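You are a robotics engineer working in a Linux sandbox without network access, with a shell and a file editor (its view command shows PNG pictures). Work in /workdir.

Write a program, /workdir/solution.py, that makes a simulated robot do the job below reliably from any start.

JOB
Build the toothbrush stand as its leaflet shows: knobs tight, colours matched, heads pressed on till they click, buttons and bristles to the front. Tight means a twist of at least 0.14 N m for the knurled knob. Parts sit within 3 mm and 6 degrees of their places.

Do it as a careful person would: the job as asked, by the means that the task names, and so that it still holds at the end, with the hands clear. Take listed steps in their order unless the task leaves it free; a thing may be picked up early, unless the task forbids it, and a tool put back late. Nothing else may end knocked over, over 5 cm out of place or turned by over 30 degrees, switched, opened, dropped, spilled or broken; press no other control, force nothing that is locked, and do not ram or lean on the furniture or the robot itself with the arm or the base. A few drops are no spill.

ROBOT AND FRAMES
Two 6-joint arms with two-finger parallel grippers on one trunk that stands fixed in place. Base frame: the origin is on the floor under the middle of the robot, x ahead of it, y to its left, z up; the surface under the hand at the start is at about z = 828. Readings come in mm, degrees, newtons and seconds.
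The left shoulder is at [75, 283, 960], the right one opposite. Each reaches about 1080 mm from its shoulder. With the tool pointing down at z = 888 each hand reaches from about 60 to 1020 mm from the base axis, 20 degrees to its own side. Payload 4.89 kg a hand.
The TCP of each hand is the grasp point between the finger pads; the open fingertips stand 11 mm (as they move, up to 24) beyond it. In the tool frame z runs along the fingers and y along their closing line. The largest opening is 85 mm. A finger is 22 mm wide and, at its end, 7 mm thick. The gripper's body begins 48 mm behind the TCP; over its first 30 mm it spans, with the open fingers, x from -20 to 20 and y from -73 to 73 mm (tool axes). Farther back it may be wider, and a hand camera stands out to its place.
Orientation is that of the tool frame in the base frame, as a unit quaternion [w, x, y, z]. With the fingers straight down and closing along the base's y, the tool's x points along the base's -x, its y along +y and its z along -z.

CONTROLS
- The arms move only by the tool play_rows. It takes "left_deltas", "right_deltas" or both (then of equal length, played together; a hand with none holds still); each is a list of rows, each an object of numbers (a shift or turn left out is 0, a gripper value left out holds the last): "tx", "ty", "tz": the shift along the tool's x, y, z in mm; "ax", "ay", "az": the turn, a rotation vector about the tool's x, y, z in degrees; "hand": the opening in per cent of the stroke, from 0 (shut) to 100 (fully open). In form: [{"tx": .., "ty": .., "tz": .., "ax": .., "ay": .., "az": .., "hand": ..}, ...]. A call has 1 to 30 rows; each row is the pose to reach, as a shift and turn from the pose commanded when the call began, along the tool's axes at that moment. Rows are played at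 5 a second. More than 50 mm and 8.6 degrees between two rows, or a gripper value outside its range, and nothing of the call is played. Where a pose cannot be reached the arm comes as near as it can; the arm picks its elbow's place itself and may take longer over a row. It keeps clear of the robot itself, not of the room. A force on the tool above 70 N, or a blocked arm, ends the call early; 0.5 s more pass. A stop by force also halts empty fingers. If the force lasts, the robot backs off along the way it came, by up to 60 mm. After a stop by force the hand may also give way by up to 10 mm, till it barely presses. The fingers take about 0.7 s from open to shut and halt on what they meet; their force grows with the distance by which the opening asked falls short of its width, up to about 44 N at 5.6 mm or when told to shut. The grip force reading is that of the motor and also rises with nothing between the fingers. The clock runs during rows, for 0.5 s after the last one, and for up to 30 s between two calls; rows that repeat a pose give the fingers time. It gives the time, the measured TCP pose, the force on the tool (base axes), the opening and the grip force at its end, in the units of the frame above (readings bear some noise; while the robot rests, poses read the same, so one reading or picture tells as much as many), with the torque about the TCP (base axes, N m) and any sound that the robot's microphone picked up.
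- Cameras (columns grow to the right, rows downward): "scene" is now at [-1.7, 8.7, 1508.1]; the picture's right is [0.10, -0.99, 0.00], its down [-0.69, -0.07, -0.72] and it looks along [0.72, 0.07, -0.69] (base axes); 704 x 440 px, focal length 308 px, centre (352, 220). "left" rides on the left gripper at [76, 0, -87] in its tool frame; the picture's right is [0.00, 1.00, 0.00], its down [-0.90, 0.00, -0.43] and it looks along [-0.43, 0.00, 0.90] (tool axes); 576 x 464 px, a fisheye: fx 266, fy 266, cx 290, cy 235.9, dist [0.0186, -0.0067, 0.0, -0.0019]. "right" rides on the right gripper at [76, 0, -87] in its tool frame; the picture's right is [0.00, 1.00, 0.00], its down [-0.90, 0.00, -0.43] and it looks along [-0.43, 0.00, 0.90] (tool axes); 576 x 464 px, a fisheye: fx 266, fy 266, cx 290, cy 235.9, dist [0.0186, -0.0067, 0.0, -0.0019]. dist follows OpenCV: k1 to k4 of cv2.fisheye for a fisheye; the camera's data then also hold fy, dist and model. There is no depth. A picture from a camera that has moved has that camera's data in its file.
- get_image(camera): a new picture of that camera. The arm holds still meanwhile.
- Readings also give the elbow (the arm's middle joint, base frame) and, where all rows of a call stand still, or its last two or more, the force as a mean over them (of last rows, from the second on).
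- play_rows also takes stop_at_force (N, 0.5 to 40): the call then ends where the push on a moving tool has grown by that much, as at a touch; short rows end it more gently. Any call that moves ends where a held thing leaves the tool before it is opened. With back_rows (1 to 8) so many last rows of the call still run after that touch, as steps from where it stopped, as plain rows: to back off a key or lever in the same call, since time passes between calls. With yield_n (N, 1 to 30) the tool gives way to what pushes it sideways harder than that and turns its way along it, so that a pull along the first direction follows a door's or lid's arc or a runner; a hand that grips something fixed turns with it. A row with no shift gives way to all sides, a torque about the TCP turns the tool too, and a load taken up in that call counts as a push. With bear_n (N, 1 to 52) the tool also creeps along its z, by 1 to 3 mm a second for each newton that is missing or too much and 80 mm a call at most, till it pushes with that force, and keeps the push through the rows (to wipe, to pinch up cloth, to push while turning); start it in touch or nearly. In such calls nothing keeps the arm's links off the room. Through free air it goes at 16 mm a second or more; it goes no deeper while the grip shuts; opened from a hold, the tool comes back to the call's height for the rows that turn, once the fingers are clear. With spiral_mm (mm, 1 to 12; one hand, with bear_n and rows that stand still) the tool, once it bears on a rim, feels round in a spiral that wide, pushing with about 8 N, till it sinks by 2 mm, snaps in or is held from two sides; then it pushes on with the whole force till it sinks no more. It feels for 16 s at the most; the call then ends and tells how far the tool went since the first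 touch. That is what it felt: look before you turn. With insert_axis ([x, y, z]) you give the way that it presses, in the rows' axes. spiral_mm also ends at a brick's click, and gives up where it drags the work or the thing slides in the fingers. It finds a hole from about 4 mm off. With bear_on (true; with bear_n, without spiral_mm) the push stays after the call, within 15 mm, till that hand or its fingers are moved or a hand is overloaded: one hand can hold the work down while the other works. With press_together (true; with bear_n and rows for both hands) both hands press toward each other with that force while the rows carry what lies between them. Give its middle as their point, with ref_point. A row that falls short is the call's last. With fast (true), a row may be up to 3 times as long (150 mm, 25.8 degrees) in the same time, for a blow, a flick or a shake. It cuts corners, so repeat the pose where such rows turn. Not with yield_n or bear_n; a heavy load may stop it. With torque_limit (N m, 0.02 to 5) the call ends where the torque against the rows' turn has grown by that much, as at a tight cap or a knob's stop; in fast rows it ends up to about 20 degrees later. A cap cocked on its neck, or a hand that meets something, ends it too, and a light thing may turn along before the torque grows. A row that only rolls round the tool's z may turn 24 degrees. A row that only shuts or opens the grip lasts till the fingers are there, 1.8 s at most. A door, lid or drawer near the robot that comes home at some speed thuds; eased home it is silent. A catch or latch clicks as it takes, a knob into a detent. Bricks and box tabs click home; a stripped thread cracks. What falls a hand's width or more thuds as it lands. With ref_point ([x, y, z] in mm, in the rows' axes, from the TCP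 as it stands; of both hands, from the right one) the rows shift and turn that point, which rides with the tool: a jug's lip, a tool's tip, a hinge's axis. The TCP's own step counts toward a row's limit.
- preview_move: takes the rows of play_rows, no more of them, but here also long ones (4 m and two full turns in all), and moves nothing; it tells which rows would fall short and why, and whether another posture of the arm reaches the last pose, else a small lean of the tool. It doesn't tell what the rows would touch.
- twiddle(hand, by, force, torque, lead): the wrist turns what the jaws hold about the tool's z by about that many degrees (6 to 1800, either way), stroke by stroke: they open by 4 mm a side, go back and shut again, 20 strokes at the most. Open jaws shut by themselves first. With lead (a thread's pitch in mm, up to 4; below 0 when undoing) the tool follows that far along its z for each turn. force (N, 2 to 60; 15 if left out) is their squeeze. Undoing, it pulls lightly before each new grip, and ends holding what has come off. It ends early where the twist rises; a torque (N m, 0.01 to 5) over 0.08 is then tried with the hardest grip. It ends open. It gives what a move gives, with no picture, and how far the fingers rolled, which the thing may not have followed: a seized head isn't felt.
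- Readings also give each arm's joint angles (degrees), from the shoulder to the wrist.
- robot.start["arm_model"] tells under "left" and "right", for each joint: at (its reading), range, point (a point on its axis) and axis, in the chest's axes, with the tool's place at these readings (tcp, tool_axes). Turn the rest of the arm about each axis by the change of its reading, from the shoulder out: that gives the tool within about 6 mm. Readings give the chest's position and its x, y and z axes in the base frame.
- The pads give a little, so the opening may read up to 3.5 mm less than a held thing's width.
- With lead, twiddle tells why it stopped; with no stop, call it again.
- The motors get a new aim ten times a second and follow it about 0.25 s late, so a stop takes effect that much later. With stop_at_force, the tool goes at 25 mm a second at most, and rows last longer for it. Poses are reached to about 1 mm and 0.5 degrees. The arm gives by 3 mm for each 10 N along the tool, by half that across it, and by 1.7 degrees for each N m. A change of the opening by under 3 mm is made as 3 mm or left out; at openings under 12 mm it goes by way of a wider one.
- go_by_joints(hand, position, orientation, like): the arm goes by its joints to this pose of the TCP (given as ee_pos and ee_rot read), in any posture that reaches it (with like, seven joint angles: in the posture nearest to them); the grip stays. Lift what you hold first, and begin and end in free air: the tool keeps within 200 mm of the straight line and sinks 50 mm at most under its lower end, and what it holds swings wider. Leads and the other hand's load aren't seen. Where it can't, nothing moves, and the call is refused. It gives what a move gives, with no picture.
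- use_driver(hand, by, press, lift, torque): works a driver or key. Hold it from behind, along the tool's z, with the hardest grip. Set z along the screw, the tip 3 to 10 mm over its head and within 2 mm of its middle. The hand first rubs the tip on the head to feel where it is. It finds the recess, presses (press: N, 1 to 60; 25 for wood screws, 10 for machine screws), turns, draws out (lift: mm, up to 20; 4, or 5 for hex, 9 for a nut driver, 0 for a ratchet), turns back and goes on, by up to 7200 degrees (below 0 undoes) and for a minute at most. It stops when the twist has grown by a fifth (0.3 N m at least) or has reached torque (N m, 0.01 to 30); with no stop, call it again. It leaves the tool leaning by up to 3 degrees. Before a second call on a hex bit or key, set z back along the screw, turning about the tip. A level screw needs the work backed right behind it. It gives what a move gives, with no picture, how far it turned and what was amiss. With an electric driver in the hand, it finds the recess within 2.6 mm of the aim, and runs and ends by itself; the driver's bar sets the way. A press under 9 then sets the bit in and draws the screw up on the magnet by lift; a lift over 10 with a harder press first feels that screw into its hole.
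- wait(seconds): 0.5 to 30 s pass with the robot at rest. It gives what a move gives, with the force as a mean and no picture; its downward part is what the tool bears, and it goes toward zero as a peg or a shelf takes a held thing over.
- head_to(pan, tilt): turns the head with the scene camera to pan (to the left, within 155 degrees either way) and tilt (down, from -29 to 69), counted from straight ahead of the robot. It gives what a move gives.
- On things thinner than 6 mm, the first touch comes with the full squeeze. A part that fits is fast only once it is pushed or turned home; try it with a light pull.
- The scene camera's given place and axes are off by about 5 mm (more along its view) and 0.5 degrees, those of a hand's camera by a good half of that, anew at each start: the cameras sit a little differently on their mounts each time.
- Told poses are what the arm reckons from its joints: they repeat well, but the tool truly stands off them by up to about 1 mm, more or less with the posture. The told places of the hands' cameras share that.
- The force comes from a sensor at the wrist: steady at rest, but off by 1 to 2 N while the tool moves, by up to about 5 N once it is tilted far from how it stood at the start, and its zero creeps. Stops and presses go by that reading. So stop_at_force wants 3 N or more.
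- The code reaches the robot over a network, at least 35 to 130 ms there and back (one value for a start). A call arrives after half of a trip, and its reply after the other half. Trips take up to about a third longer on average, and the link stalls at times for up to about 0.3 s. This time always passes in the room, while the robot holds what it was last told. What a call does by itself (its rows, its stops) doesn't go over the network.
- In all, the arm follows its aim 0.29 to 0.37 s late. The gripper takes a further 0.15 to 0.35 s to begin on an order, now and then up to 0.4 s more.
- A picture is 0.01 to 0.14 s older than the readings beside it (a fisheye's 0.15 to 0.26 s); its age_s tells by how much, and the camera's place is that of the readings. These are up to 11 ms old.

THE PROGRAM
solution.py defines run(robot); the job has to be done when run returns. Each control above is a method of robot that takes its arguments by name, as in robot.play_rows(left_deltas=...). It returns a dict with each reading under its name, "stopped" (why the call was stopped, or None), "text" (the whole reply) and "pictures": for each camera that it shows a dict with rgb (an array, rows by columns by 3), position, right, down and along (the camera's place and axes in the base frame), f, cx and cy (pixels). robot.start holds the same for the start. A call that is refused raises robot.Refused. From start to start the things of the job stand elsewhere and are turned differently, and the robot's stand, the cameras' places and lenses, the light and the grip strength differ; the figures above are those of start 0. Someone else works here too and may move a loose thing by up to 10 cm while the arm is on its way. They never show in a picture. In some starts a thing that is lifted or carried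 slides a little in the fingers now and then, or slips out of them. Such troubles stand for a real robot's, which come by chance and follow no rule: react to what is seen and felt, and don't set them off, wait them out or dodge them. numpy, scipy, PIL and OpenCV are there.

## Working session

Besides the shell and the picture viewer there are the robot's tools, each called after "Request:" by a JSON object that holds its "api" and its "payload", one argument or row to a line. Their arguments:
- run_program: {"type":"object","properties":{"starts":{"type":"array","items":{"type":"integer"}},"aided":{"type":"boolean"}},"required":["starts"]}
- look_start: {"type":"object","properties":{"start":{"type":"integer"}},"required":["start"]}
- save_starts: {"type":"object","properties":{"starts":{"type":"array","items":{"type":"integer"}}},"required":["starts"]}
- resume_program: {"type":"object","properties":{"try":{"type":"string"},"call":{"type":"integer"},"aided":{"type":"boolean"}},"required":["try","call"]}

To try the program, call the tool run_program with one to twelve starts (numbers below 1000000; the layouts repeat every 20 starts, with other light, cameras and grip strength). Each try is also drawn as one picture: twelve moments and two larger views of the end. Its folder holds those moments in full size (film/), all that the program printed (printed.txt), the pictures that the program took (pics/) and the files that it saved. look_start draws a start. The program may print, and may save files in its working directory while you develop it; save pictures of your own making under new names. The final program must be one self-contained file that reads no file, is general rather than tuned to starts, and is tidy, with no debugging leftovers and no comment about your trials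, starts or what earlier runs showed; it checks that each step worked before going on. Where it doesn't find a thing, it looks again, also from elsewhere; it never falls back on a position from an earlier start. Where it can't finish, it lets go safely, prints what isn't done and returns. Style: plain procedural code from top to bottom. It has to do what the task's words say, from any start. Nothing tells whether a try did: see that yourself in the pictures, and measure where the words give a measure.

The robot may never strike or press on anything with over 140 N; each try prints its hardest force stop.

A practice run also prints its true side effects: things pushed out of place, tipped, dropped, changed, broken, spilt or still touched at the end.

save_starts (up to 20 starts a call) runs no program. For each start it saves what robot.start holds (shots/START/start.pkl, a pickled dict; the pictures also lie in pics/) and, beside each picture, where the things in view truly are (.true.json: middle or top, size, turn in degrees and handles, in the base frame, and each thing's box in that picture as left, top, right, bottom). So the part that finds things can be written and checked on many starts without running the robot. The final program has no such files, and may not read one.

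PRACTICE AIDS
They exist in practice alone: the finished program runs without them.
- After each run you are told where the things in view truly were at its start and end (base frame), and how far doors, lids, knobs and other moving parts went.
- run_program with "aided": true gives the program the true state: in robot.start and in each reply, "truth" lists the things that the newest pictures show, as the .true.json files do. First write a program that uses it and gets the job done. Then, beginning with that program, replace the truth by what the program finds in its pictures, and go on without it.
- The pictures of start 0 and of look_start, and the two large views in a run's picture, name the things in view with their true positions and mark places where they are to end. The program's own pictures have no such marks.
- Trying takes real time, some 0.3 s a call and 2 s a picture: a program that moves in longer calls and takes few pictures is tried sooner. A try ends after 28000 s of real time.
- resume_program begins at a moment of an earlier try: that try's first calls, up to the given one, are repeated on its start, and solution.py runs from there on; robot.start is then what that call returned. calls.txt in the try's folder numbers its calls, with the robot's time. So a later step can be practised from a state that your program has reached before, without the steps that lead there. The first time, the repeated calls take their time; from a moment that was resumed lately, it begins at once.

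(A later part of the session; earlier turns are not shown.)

```bash
cd /workdir && ls && wc -l src/*.py src/dev.txt && cat build.sh && cat src/a_head.py src/b_arm.py
```

```text
__pycache__
build.sh
core.py
dev_cal.py
dev_col.py
dev_geo.py
dev_reach.py
dev_truth.py
dev_truth2.py
devlib.py
explib.py
lint.py
old
pics
runs
shots
solution.py
src
start0
t_base.py
t_cal.py
t_cl.py
t_d.py
t_data.py
t_det.py
t_fc.py
t_find.py
t_fit.py
t_fit2.py
t_h.py
t_h2.py
t_h3.py
t_h4.py
t_h5.py
t_k.py
t_kn.py
t_leaf.py
t_lp.py
t_ly.py
t_m.py
t_m2.py
t_m3.py
t_mock.py
t_n.py
t_plan.py
t_prof.py
t_rad.py
t_reg.py
t_sp.py
t_tray.py
t_wb.py
t_x.py
v
  127 src/a_head.py
   91 src/b_arm.py
  141 src/c_move.py
  308 src/d_see.py
  111 src/e_world.py
  236 src/f_find.py
  151 src/g_survey.py
  137 src/h_plan.py
  349 src/i_handle.py
   51 src/j_main.py
   30 src/z_data.py
   19 src/z_jam.py
    1 src/z_none.py
  129 src/z_phys.py
   67 src/dev.txt
 1948 total
#!/bin/bash
# build.sh FILES... : joins the parts into solution.py
cd /workdir/src; cat [a-y]_*.py > ../core.py; cat ../core.py "$@" > ../solution.py; python3 -m py_compile ../solution.py
"""Builds the toothbrush stand: spacers, rack plate, knobs, handles, heads, beaker.

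Lengths are in mm, angles in degrees, forces in N. A pose is [x, y, z, yaw, tilt]: the tool
points down, is tilted about its closing line (towards its camera's side) and then yawed.
"""
import itertools

import cv2
import numpy as np
from scipy.optimize import least_squares
from scipy.spatial.transform import Rotation

# The kit. Places on the base run along it from the middle of its four discs.
BASE_THICK = 22.5
DISCS = (-67.5, -22.5, 22.5, 67.5)
DISC_RADIUS = 18.5
RODS = (-106.0, 106.0)
ROD_HEIGHT = 74.5
RING = 159.0
PLATE_HOLE = 14.2
TRAY_FLOOR = 4.0
TRAY_HALF = (130.0, 100.0)
TRAY_RIM = 18.0
LEAFLET_LEAN = 33.0
SIZE = {  # radius and height
    "spacer": (7.5, 55.0), "knob": (11.0, 18.0), "beaker": (28.0, 85.0),
    "handle": (13.0, 150.0), "head": (6.8, 68.0), "plate": (24.0, 8.0),
}
PROFILE = {  # heights and radii of the coloured bodies
    "handle": ((0, 13.0), (108, 13.0), (129, 9.6)),
    "head": ((0, 6.5), (14, 7.0), (30, 4.9), (42, 3.5), (50, 3.1)),
    "beaker": ((0, 28.0), (85, 28.0)),
}
SEAT = {  # how high a part's foot is set above the base, and how far above that it meets its rod, hole or ring
    "spacer": (0.0, 74.5), "plate": (55.0, 19.5), "knob": (68.5, 6.0),
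    "handle": (0.0, 63.0), "head": (143.0, 7.0), "beaker": (0.0, 5.0),
}
GRASP = {  # the height at which a part is taken, how far beyond the TCP that lies, and its width there
    "spacer": (42.0, 5.0, 16.0), "plate": (10.0, 12.5, 48.0), "knob": (12.0, 15.0, 22.0),
    "handle": (103.0, 5.0, 26.0), "head": (55.0, 1.0, 13.0), "beaker": (68.0, 5.0, 56.0),
}
FALLEN_GRASPS = {"spacer": (42, 30), "knob": (17, 9), "handle": (103, 80, 55), "head": (19,), "beaker": (68, 45)}
TRAVEL = {"head": 13.0, "knob": 5.5}  # how much farther a seated part is pressed or screwed
HOLDERS = {"handle": (17.5, 22.0), "head": (2.5, 16.0)}  # radius and height of what holds them in their tray
COLOURS = ("blue", "pink", "green", "orange")
HUES = {  # middle hue, its tolerance, least saturation
    "blue": (225, 25, 0.40), "pink": (340, 24, 0.16), "green": (112, 40, 0.28),
    "orange": (20, 14, 0.70), "teal": (174, 18, 0.35), "bamboo": (42, 10, 0.33), "wood": (25, 10, 0.22),
    "brown": (35, 19, 0.33), "bristle": (200, 13, 0.35),
}

# The robot.
UPPER_ARM, FOREARM, ARM_OFFSET, WRIST, TOOL = 425.0, 392.2, 134.0, 100.0, 242.0
STROKE = 85.0
UP = np.array([0.0, 0.0, 1.0])

state = {}


class Trouble(Exception):
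    """A step did not work."""


# ---------------------------------------------------------------- geometry

def heading(angle):
    return np.array([np.cos(np.radians(angle)), np.sin(np.radians(angle)), 0.0])


def wrap(angle):
    return (angle + 180.0) % 360.0 - 180.0


def bearing(vector):
    return np.degrees(np.arctan2(vector[1], vector[0]))


def unit(vectors):
    return vectors / (np.linalg.norm(vectors, axis=-1, keepdims=True) + 1e-9)


def yaw_axes(yaw):
    return np.stack([heading(yaw), heading(yaw + 90), UP], 1)


def lying_axes(direction):
    return np.stack([heading(direction + 90), UP, heading(direction)], 1)


def tool_axes(pose):
    c, s = np.cos(np.radians(pose[4])), np.sin(np.radians(pose[4]))
    return yaw_axes(pose[3]) @ np.array([[-c, 0, -s], [0, 1, 0], [s, 0, -c]])


def make_pose(point, yaw, tilt=0.0):
    return np.array([point[0], point[1], point[2], yaw, tilt], float)


def raised(pose, height):
    return pose + np.array([0, 0, height, 0, 0])


def upright(part):
    return part["axes"][2, 2] > 0.95


def middle_of(part):
    return part["at"] + part["axes"][:, 2] * SIZE[part["kind"]][1] / 2


def turn_over(part):
    part.update(at=2 * middle_of(part) - part["at"], axes=part["axes"] * (1, -1, -1))


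def yaw_of(part):
    return bearing(part["axes"][:, 0])


def name_of(part):
    return " ".join(filter(None, (part.get("colour"), part["kind"])))


def on_base(along, height=0.0, across=0.0):
    """A point given in the frame of the stand's base; across is positive towards its back."""
    base = state["base"]
    return base["at"] + yaw_axes(base["yaw"]) @ np.array([along, across, height])


# ---------------------------------------------------------------- arm and room model

def arm_shape(hand, pose):
    """Returns the reach to spare (below 0: out of reach) and balls that cover the arm."""
    axes, shoulder = tool_axes(pose), state["shoulder"][hand]
    side = 1.0 if hand == "left" else -1.0
    wrist = pose[:3] - TOOL * axes[:, 2]
    out = wrist - shoulder
    radius = max(np.hypot(out[0], out[1]), ARM_OFFSET + 1)
    azimuth = np.degrees(np.arctan2(out[1], out[0]) + side * np.arcsin(ARM_OFFSET / radius))
    normal = heading(azimuth + 90)
    link = np.cross(axes[:, 2], normal)
    link /= np.linalg.norm(link)
    knuckle = wrist - WRIST * link
    forearm_end = knuckle + side * ARM_OFFSET * normal
    span = forearm_end - shoulder
    length = np.linalg.norm(span)
    roll = np.degrees(np.arctan2(link @ axes[:, 1], -link @ axes[:, 0]))
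    roll = abs(pose[3] - azimuth + wrap(-roll - pose[3] + azimuth))
    spare = min(UPPER_ARM + FOREARM - 6 - length, length - 250, 5 * (170 - roll))
    foot = min((length ** 2 + UPPER_ARM ** 2 - FOREARM ** 2) / (2 * length), UPPER_ARM)
    elbow = shoulder + (span * foot + np.cross(span, normal) * np.sqrt(UPPER_ARM ** 2 - foot ** 2)) / length
    centres = [wrist, knuckle, (knuckle + forearm_end) / 2]
    centres += [forearm_end + (elbow - forearm_end) * k for k in (0, 0.15, 0.3, 0.45)]
    return spare, np.c_[centres, np.full(len(centres), 52.0)]


def fingertip(opening):
    """How far the fingertips stand beyond the TCP."""
    return np.sqrt(57.15 ** 2 - (opening / 2 - 5.4) ** 2) - 32.6


def gripper_shape(opening):
    """Balls (x, y, z, radius) that cover the gripper, in the tool frame."""
    opening = round(opening)
    if opening not in state["shapes"]:
        half, tip = opening / 2, fingertip(opening)
        knee = np.array([57 + 0.11 * opening, -64 - 0.28 * opening])
        rods = [  # from (y, z), to (y, z), radius, half width
            ((half + 3.5, tip - 3.5), (half + 3.5, tip - 36), 3.5, 8),
            ((half + 9, tip - 9), (half + 9, tip - 36), 4, 6),
            ((half + 9, tip - 43), (half + 27, tip - 51), 6.5, 9),
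            ((half + 27, tip - 51), knee, 6.5, 9),
            ((half + 8, tip - 46), (14, -80), 6, 14),
            (knee, (30, -84), 6.5, 3),
            ((6, -59), (32, -84), 10, 11),
        ]
        balls = []
        for start, end, radius, width in rods:
            count = int(np.hypot(*np.subtract(end, start)) / radius) + 2
            for y, z in np.linspace(start, end, count):
                balls += [(x, s * y, z, radius) for x in (-width, 0, width) for s in (-1, 1)]
        balls += [(x, y, -110, 12) for x in (-27, 0, 27) for y in (-20, 20)]
        balls += [(0, 0, z, 41) for z in (-125, -150, -175, -200)]
        balls += [(-46, y, z, 13) for y in (-9, 9) for z in (-92, -105, -118)]
        balls += [(78, 0, -100, 21), (55, 0, -114, 11)]
        state["shapes"][opening] = np.array(balls, float)
    return state["shapes"][opening]


def block(centre, half, yaw=0.0, corner=0.0, axes=None):
    """An obstacle: a box whose upright edges may be rounded."""
    axes = yaw_axes(yaw) if axes is None else axes
    return np.r_[centre, axes.ravel(), half, corner]


def post(foot, radius, height, axes=np.eye(3)):
    return block(foot + axes[:, 2] * height / 2, (radius, radius, height / 2), corner=radius, axes=axes)


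def distances(points, blocks):
    """Signed distance of each point (columns) from each block (rows)."""
    local = np.abs((points[None] - blocks[:, None, :3]) @ blocks[:, 3:12].reshape(-1, 3, 3))
    corner = blocks[:, None, 15]
    beyond = local - blocks[:, None, 12:15]
    flat = beyond[..., :2] + corner[..., None]
    side = np.linalg.norm(np.maximum(flat, 0), axis=2) + np.minimum(flat.max(2), 0) - corner
    top = beyond[..., 2]
    return np.hypot(np.maximum(side, 0), np.maximum(top, 0)) + np.minimum(np.maximum(side, top), 0)


def clearance(hand, pose, balls, blocks):
    """Returns the reach to spare and the least gap (30 at most) between arm, gripper or load and the blocks."""
    spare, arm = arm_shape(hand, pose)
    centres = pose[:3] + balls[:, :3] @ tool_axes(pose).T
    gap = min(30.0, (distances(arm[:, :3], blocks) - arm[:, 3]).min())
    near = blocks[distances(centres[::7], blocks).min(1) < 130]
    if len(near):
        gap = min(gap, (distances(centres, near) - balls[:, 3]).min())
    return spare, gap
```

```bash
cd /workdir && cat src/c_move.py src/d_see.py
```

```text
# ---------------------------------------------------------------- moving

def call(name, **arguments):
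    try:
        state["reply"] = getattr(state["robot"], name)(**arguments)
    except state["robot"].Refused as refusal:
        raise Trouble("the robot refused: %s" % refusal)
    return state["reply"]


def measured(hand):
    """The TCP's place and the tool's axes, as last read."""
    reply = state["reply"]
    w, x, y, z = reply[hand + "_ee_rot"]
    return np.array(reply[hand + "_ee_pos"], float), Rotation.from_quat([x, y, z, w]).as_matrix()


def pose_of(hand):
    place, axes = measured(hand)
    joints = state["reply"][hand + "_joint angles"]
    rough = (joints[6] - joints[0]) * (1 if hand == "left" else -1)
    yaw = rough + wrap(np.degrees(np.arctan2(-axes[0, 1], axes[1, 1])) - rough)
    return make_pose(place, yaw, np.degrees(np.arctan2(-axes[:, 2] @ heading(yaw), -axes[2, 2])))


def opening_of(hand):
    return float(np.clip(state["reply"][hand + "_opening"], 0, STROKE))


def force_on(hand):
    return np.array(state["reply"][hand + "_contact_force"], float)


def make_row(shift, turn=(0, 0, 0)):
    return dict(zip(("tx", "ty", "tz", "ax", "ay", "az"), map(float, np.r_[shift, turn])))


def play(hand, rows, **options):
    return call("play_rows", **{hand + "_deltas": rows}, **options)


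def play_poses(hand, poses, opening=None, **options):
    """Plays the poses as rows; returns why the arm was stopped, or None."""
    for first in range(0, len(poses), 30):
        place, axes = measured(hand)
        rows = [make_row(axes.T @ (pose[:3] - place),
                         Rotation.from_matrix(axes.T @ tool_axes(pose)).as_rotvec(degrees=True))
                for pose in poses[first:first + 30]]
        if opening is not None:
            rows[0]["hand"] = 100 * opening / STROKE
        if play(hand, rows, **options)["stopped"]:
            return state["reply"]["stopped"]
    return None


def spaced(waypoints, step, turn=8.0):
    """Poses along the waypoints, at most a step or a turn apart."""
    waypoints = np.array(waypoints)
    legs = np.diff(waypoints, axis=0)
    lengths = np.maximum(np.linalg.norm(legs[:, :3], axis=1) / step, np.linalg.norm(legs[:, 3:], axis=1) / turn)
    poses = []
    for start, leg, length in zip(waypoints, legs, lengths):
        count = int(np.ceil(length))
        poses += [start + leg * k / count for k in range(1, count + 1)]
    return poses or [waypoints[-1]]


def glide(hand, waypoints, opening=None, step=35.0, **options):
    """Moves through the waypoints and comes to rest."""
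    start = pose_of(hand)
    poses = [start] + spaced([start] + list(waypoints), step)
    if len(poses) > 3:
        poses[1:-1] = [0.7 * poses[0] + 0.3 * poses[1]] + poses[1:-1] + [0.3 * poses[-2] + 0.7 * poses[-1]]
    stopped = play_poses(hand, poses[1:] + poses[-1:], opening, **options)
    if stopped:
        raise Trouble("the %s hand was stopped: %s" % (hand, stopped))


def shift(hand, by, step=5.0, **options):
    """Shifts the tool in a straight line; returns why it was stopped, or None."""
    by = measured(hand)[1].T @ np.asarray(by, float)
    count = int(np.clip(np.ceil(np.linalg.norm(by) / step), 1, 29))
    rows = [make_row(by * k / count) for k in range(1, count + 1)]
    return play(hand, rows + rows[-1:], **options)["stopped"]


def set_opening(hand, opening):
    """Opens or shuts the fingers; returns the opening reached."""
    play(hand, [{"hand": 100 * opening / STROKE}] * 2)
    return opening_of(hand)


def carried(hand):
    """Balls that cover what the hand holds."""
    return np.concatenate([np.zeros((0, 4))] + [load_shape(part) for part in state["parts"] if part.get("held") == hand])


def within_reach(hand, pose, spare=15.0):
    """The pose, drawn in towards the shoulder as far as the arm's reach asks."""
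    pose = pose.copy()
    inward = state["shoulder"][hand][:2] - pose[:2]
    for _ in range(30):
        if arm_shape(hand, pose)[0] >= spare:
            break
        pose[:2] += 10 * inward / np.linalg.norm(inward)
    return pose


def travel(hand, goal, opening=None):
    """Goes to the goal by a way that keeps arm, gripper and load clear of everything known."""
    start, blocks = pose_of(hand), obstacles()
    load = carried(hand)
    balls = np.r_[gripper_shape(opening_of(hand)), load]
    if opening is not None and abs(opening - opening_of(hand)) > 3:
        balls = np.r_[balls, gripper_shape(opening)]
    ends = [clearance(hand, pose, balls, blocks) for pose in (start, goal)]
    least_spare = min(0.0, ends[0][0], ends[1][0]) - 1
    ways = [[goal]]
    for height in max(start[2], goal[2]) + np.array([0, 25, 50, 80, 120, 160, 220]):
        above = [within_reach(hand, raised(pose, height - pose[2]), 3) for pose in (start, goal)]
        middle = (above[0] + above[1]) / 2
        middle[:2] += 0.2 * (state["shoulder"][hand][:2] * (1, 0) - middle[:2])
        ways += [above + [goal], [above[0], middle, above[1], goal]]
    best = (-np.inf, None)
    for way in ways:
        worst = np.inf
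        for pose in spaced([start] + way, 16, 8):
            spare, gap = clearance(hand, pose, balls, blocks)
            wanted = min([25.0] + [end[1] + 0.15 * np.linalg.norm(pose[:3] - at[:3])
                                   for end, at in zip(ends, (start, goal))])
            worst = min(worst, gap - wanted, -100 if spare < least_spare else np.inf)
            if worst <= best[0]:
                break
        if worst > best[0]:
            best = (worst, way)
        if best[0] > -1:
            break
    if best[0] < -18:
        raise Trouble("no clear way for the %s hand" % hand)
    glide(hand, best[1], opening, 35 if len(load) else 45)

# ---------------------------------------------------------------- pictures

def make_view(picture):
    axes = np.stack([picture["right"], picture["down"], picture["along"]], 1)
    rgb = picture["rgb"].astype(np.float32) / 255
    view = {"rgb": rgb, "told": (np.array(picture["position"], float), axes),
            "focal": np.array([picture["f"], picture.get("fy", picture["f"])]),
            "centre": np.array([picture["cx"], picture["cy"]]),
            "dist": picture["dist"] if picture.get("model") == "fisheye" else None,
            "free": np.ones(rgb.shape[:2], np.float32)}
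    return mounted(view, np.zeros(6))


def mounted(view, error):
    """The view with its camera shifted and turned on its mount by the given error."""
    place, axes = view["told"]
    return dict(view, place=place + axes @ error[:3],
                axes=axes @ Rotation.from_rotvec(error[3:], degrees=True).as_matrix())


def project(view, points):
    local = (np.asarray(points) - view["place"]) @ view["axes"]
    if view["dist"] is None:
        scale = 1 / np.maximum(local[..., 2], 1e-3)
    else:
        radius = np.hypot(local[..., 0], local[..., 1]) + 1e-9
        angle = np.minimum(np.arctan2(radius, local[..., 2]), 1.6)
        scale = angle * np.polyval(np.r_[view["dist"][::-1], 1], angle ** 2) / radius
    return view["centre"] + view["focal"] * local[..., :2] * scale[..., None]


def sample(view, points, layer="rgb"):
    """What the picture, or its layer of a named colour, shows at a grid (rows by columns by 3) of points."""
    if layer not in view:
        view[layer] = shade(view["rgb"], layer).astype(np.float32)
    pixels = project(view, points).astype(np.float32)
    mode = cv2.INTER_CUBIC if layer == "rgb" else cv2.INTER_LINEAR
    return cv2.remap(view[layer], pixels[..., 0], pixels[..., 1], mode)


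def cover(view, centres, radii):
    """Marks the pixels that the given balls hide."""
    ranges = np.linalg.norm(centres - view["place"], axis=1)
    for pixel, radius, distance in zip(project(view, centres), radii, ranges):
        if distance > 1.5 * radius:
            size = view["focal"][0] * np.arcsin(radius / distance)
            cv2.circle(view["free"], (int(pixel[0]), int(pixel[1])), int(size + 1), 0.0, -1)


def hand_view(hand, picture):
    view = mounted(make_view(picture), state["mount"][hand])
    view["tool"] = place, axes = measured(hand)
    rows, columns = np.indices(view["free"].shape)
    view["free"][np.hypot(columns - view["centre"][0], rows - view["centre"][1]) > 1.06 * view["focal"][0]] = 0
    balls = gripper_shape(opening_of(hand))
    balls = balls[balls[:, 0] < 40]
    cover(view, place + balls[:, :3] @ axes.T, balls[:, 3])
    return view


def look(camera):
    picture = state["robot"].get_image(camera=camera)["pictures"][camera]
    return make_view(picture) if camera == "scene" else hand_view(camera, picture)


def level_grid(centre, half_x, half_y, cell):
    """Points of a level plane; rows run along x and columns along y."""
    x, y = np.meshgrid(np.arange(-half_x, half_x + cell / 2, cell),
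                       np.arange(-half_y, half_y + cell / 2, cell), indexing="ij")
    return np.stack([x, y, 0 * x], -1) + centre


def shade(rgb, name):
    """From 0 to 1: how well the pixels fit a named colour."""
    hue, saturation, value = np.moveaxis(cv2.cvtColor(np.clip(rgb, 1e-3, 1).astype(np.float32), cv2.COLOR_RGB2HSV), -1, 0)
    if name == "black":
        return np.clip((0.24 - value) / 0.08, 0, 1)
    if name == "grey":
        return np.clip((0.32 - saturation) / 0.1, 0, 1) * np.clip((value - 0.15) / 0.06, 0, 1)
    if name == "white":
        return np.clip((0.30 - saturation) / 0.1, 0, 1) * np.clip((value - 0.40) / 0.15, 0, 1)
    middle, tolerance, least = HUES[name]
    least = least * (1 - 0.3 * np.clip((value - 0.9) / 0.08, 0, 1))  # glare bleaches colours
    return (np.clip((tolerance - np.abs(wrap(hue - middle))) / 4 + 0.5, 0, 1)
            * np.clip((saturation - least) / 0.1 + 0.5, 0, 1) * np.clip((value - 0.06) / 0.05, 0, 1))


def smooth(layer, sigma):
    return cv2.GaussianBlur(layer.astype(np.float32), (0, 0), sigma)


def match(grid, probes, yaws):
    """Finds a pattern on a level grid. A probe is (layer, along, across); returns place, yaw, mean."""
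    cell = grid[1, 0, 0] - grid[0, 0, 0]
    pad = int(max(np.hypot(along, across) for _, along, across in probes) / cell) + 2
    padded = {id(layer): np.pad(layer, pad) for layer, _, _ in probes}
    rows, columns = grid.shape[:2]
    best = (None, 0.0, -np.inf)
    for yaw in yaws:
        total = np.zeros((rows, columns), np.float32)
        for layer, along, across in probes:
            i, j = np.round((along * heading(yaw) + across * heading(yaw + 90))[:2] / cell).astype(int) + pad
            total += padded[id(layer)][i:i + rows, j:j + columns]
        if total.max() / len(probes) > best[2]:
            best = (grid.reshape(-1, 3)[total.argmax()].copy(), float(yaw), total.max() / len(probes))
    return best


# ---------------------------------------------------------------- fitting outlines
# An outline is a list of strands: (points, tangents, outward, colour inside, colour outside or None).
# Inside, "dark" stands for anything darker than what lies outside, and None for anything unlike it.

EDGE_BLEED = 0.5  # by how much a coloured shape may look swollen or shrunk


def circle(centre, radius, count, axes=np.eye(3)):
    """Points, tangents and outward directions of a circle about the third of the axes."""
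    angles = np.arange(count) * 2 * np.pi / count
    outward = np.outer(np.cos(angles), axes[:, 0]) + np.outer(np.sin(angles), axes[:, 1])
    return centre + radius * outward, np.cross(axes[:, 2], outward), outward


def find_edges(view, strand, reach):
    """Looks across a strand for its edge in the picture.

    Returns the directions searched, how far off the edge lies, where it was found and where
    the strand is in sight at all.
    """
    points, tangents, outward, inside, outside = strand
    normals = unit(np.cross(tangents, points - view["place"]))
    normals *= np.sign((normals * outward).sum(1, keepdims=True) + 1e-9)
    step = np.linalg.norm(points - view["place"], axis=1).mean() / view["focal"][0] / 4
    half = int(reach / step) + 1
    steps = np.arange(-half - 14, half + 15) * step
    grid = points[:, None] + normals[:, None] * steps[None, :, None]
    rgb = cv2.blur(sample(view, grid), (3, 1))
    tried, rows = np.arange(14, 2 * half + 15), np.arange(len(points))[:, None]
    step_over = rgb[:, tried + 5] - rgb[:, tried - 5]
    if inside in ("dark", None):
        contrast = step_over.mean(2) if inside else np.linalg.norm(step_over, axis=2)
        merit = np.ones_like(contrast)
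    else:
        within = cv2.blur(shade(rgb, inside).astype(np.float32), (9, 1))
        beyond = 1 - within if outside is None else cv2.blur(shade(rgb, outside).astype(np.float32), (9, 1))
        contrast = np.linalg.norm(step_over, axis=2)
        merit = within[:, tried - 7] * beyond[:, tried + 7]
    best = ((merit * np.minimum(contrast, 0.3)) * (1 - 0.3 * np.abs(steps[tried]) / reach)).argmax(1)[:, None]
    near = best + 14 + np.arange(-9, 10)
    light = np.maximum(rgb, 0) ** 1.6  # the lens blurs light, not pixel values
    change = light[rows, best + 24] - light[rows, best + 4]
    slope = ((light[rows, near + 1] - light[rows, near - 1]) * change).sum(2)
    weight = np.maximum(slope - 0.4 * slope.max(1, keepdims=True), 0) + 1e-9
    in_sight = sample(view, points[None], "free")[0] > 0.5
    found = in_sight & (merit[rows, best][:, 0] > 0.3) & (contrast[rows, best][:, 0] > 0.04)
    return normals, (weight * steps[near]).sum(1) / weight.sum(1), found, in_sight


def fit_outline(views, outline, at, axes, play, reaches, frame=np.eye(3)):
    """Shifts and turns a thing till outline(view, at, axes) lies on the edges in the views.

    play tells how far it may well shift along, and turn about, the axes of the frame.
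    Returns its place, its axes, the share of the outline in sight that fits, and how many points do.
    """
    firmness = 1 / np.maximum(np.r_[play[:3], np.radians(play[3:]), EDGE_BLEED], 1e-4) ** 2
    total = np.zeros(7)
    for reach in reaches:
        rows, misses, pixel, sighted = [], [], [], 0
        for view in views:
            for strand in outline(view, at, axes):
                if len(strand[0]):
                    normals, offsets, found, in_sight = find_edges(view, strand, reach)
                    bleeds = np.full(len(found), strand[3] not in ("dark", None))
                    rows.append(np.c_[normals @ frame, np.cross(strand[0] - at, normals) @ frame, bleeds][found])
                    misses.append(offsets[found])
                    pixel.append(np.linalg.norm(strand[0][found] - view["place"], axis=1) / view["focal"][0])
                    sighted += in_sight.sum()
        if sum(map(len, misses)) < 6:
            return at, axes, 0.0, 0
        rows, misses, pixel = np.concatenate(rows), np.concatenate(misses), np.concatenate(pixel)
        move = np.zeros(7)
        for scale in (1.0, 0.5, 0.3, 0.2, 0.2):
            weight = 1 / (1 + ((misses - rows @ move) / np.maximum(scale * reach, 0.4 * pixel)) ** 2) / pixel ** 2
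            move = np.linalg.solve(rows.T @ (weight[:, None] * rows) + np.diag(firmness),
                                   rows.T @ (weight * misses) - firmness * total)
        total[:6] += move[:6]
        at, axes = at + frame @ move[:3], Rotation.from_rotvec(frame @ move[3:6]).as_matrix() @ axes
    fitting = int((np.abs(misses - rows @ move) < 0.25 + 0.7 * pixel).sum())
    return at, axes, fitting / sighted, fitting


def plate_outline(view, at, axes):
    """The plate's edges: of each wall the upper or the lower one, whichever borders on the background."""
    sides = [((along, side * 24.0, 0), (1, 0, 0), (0, side, 0)) for along in range(-112, 113, 7) for side in (-1, 1)]
    sides += [((side * 120.0, across, 0), (0, 1, 0), (side, 0, 0)) for across in range(-18, 19, 3) for side in (-1, 1)]
    for along in DISCS:
        rim, tangents, outward = circle(np.array([along, 0, 0]), PLATE_HOLE, 24)
        sides += list(zip(rim, tangents, -outward))
    points, tangents, outward = np.moveaxis(np.array(sides, float), 1, 0) @ axes.T
    hidden = ((view["place"] - at - points) * outward).sum(1) < 0
    return [(at + points[which] + height * axes[:, 2], tangents[which], outward[which], colour, None)
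            for which, height, colour in ((hidden, SIZE["plate"][1], "bamboo"), (~hidden, 0, "brown"))]


def stand_outline(view, at, axes):
    """The discs on the base, or the plate once it hides them."""
    if parts_of("plate", placed=True):
        return plate_outline(view, at + SIZE["spacer"][1] * axes[:, 2], axes)
    return [circle(at + along * axes[:, 0], DISC_RADIUS, 48, axes) + (colour, "grey")
            for along, colour in zip(DISCS, state["base"]["colours"])]


def limbs(view, at, axes, profile, lowest):
    """The two edges along which a turned shape bends out of sight."""
    profile, axis, sight = np.array(profile, float), axes[:, 2], view["place"] - at
    heights = np.linspace(lowest + 2, profile[-1, 0] - 2, 20)
    radii = np.interp(heights, *profile.T)
    slopes = np.interp(heights + 0.5, *profile.T) - np.interp(heights - 0.5, *profile.T)
    aside = sight - (sight @ axis) * axis
    cosine = (radii - slopes * (heights - sight @ axis)) / (np.linalg.norm(aside) + 1e-6)
    shown = np.tile(np.abs(cosine) < 1, 2)
    heights, radii, slopes, cosine = (np.tile(row, 2)[shown, None] for row in (heights, radii, slopes, cosine))
    sides = np.repeat([-1, 1], 20)[shown, None]
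    outward = cosine * unit(aside) + sides * np.sqrt(1 - cosine ** 2) * np.cross(axis, unit(aside))
    return at + heights * axis + radii * outward, axis + slopes * outward, outward


def arc(view, at, axes, height, radius, near, way=0):
    """The near or the far part of a circle round a turned shape; outward is along its axis if way is given."""
    points, tangents, outward = circle(at + height * axes[:, 2], radius, 36, axes)
    keep = (((view["place"] - points) * outward).sum(1) > 0) == near
    return points[keep], tangents[keep], (0 * outward + way * axes[:, 2] if way else outward)[keep]


def outline_of(part):
    """The function that gives a part's outline as seen in a view."""
    kind, colour = part["kind"], part.get("colour", "teal")
    radius, height = SIZE[kind]

    def outline(view, at, axes):
        seen = view, at, axes
        if kind == "spacer":
            top = at + height * axes[:, 2]
            return [circle(top, 7.8, 32, axes) + (None, None), circle(top, 4.0, 16, axes) + ("dark", None)]
        if kind == "knob":
            return [arc(*seen, height, 9.0, False) + ("grey", None)]
        whole = kind != "handle" or part.get("held") or not upright(part)
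        strands = [limbs(*seen, PROFILE[kind], 10 * (kind == "handle") if whole else 66) + (colour, None)]
        if kind == "beaker":
            strands += [arc(*seen, height, radius, False) + (colour, None), arc(*seen, 0, radius, True, -1) + (colour, None)]
        if kind == "head":
            strands.append(arc(*seen, 1.8, 5.8, True, -1) + (colour, None))
        if kind == "handle":
            strands.append(arc(*seen, 129.2, 9.6, True, 1) + (colour, "grey"))
            strands.append(arc(*seen, 130.6, 9.2, False) + ("grey", None))
            if whole:
                strands.append(arc(*seen, 10.4, radius, True, -1) + ("dark", None))
        return strands

    return plate_outline if kind == "plate" else outline


# ---------------------------------------------------------------- finding the base

def spot_base(view):
    """Looks for four coloured discs in a row on grey; returns the base or None."""
    grid = level_grid((720, 20, state["table"] + BASE_THICK), 330, 480, 3.0)
    rgb, free = sample(view, grid), sample(view, grid, "free")
    colours = {name: smooth(shade(rgb, name) * free, 2) for name in COLOURS}
    coloured, grey = np.max(list(colours.values()), 0), smooth(shade(rgb, "grey") * free, 1)
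    probes = [(coloured, along + dx, dy) for along in DISCS for dx, dy in ((-8, 0), (8, 0), (0, -8), (0, 8))]
    probes += [(grey, along, across) for along in (-100, -45, 0, 45, 100, 140, 180) for across in (-30, 30)]
    at, yaw, score = match(grid, probes, range(0, 360, 2))
    base = {"at": at, "yaw": wrap(yaw)}
    spots = [np.round((at + along * heading(yaw) - grid[0, 0])[:2] / 3).astype(int) for along in DISCS]
    spots = np.clip(spots, 0, np.array(grey.shape) - 1)
    base["colours"] = [max(COLOURS, key=lambda name: colours[name][i, j]) for i, j in spots]
    return base if score > 0.6 and len(set(base["colours"])) == 4 else None


def fit_mount(hand, views):
    """Finds how the camera sits on its mount, and where the base is, from views of the discs."""
    base, error = dict(state["base"]), state["mount"][hand]
    for reaches in ((8, 4, 2), (3, 1.5)):
        seen = []
        for view in views:
            view = mounted(view, error)
            for along, colour in zip(DISCS, base["colours"]):
                centre, _, _, count = fit_outline(
                    [view], lambda view, at, axes: [circle(at, DISC_RADIUS, 48) + (colour, "grey")],
                    base["at"] + along * heading(base["yaw"]), np.eye(3), (20, 20, 10, 0, 0, 0), reaches)
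                if count > 32:
                    seen.append((view, along, project(view, centre)))
        if len(seen) < 2.5 * len(views):
            return False

        def misses(q):
            pixels = [project(mounted(view, q[4:]), q[:3] + along * heading(q[3])) - pixel
                      for view, along, pixel in seen]
            return np.r_[np.ravel(pixels), q[4:7] * 0.1, q[7:] * 1.0]

        fit = least_squares(misses, np.r_[base["at"], base["yaw"], error], loss="soft_l1", f_scale=0.3)
        base["at"], base["yaw"], error = fit.x[:3], fit.x[3], fit.x[4:]
    if np.percentile(np.abs(fit.fun), 90) > 0.7:
        return False
    state["mount"][hand] = error
    state.update(base=base, table=base["at"][2] - BASE_THICK)
    return True
```

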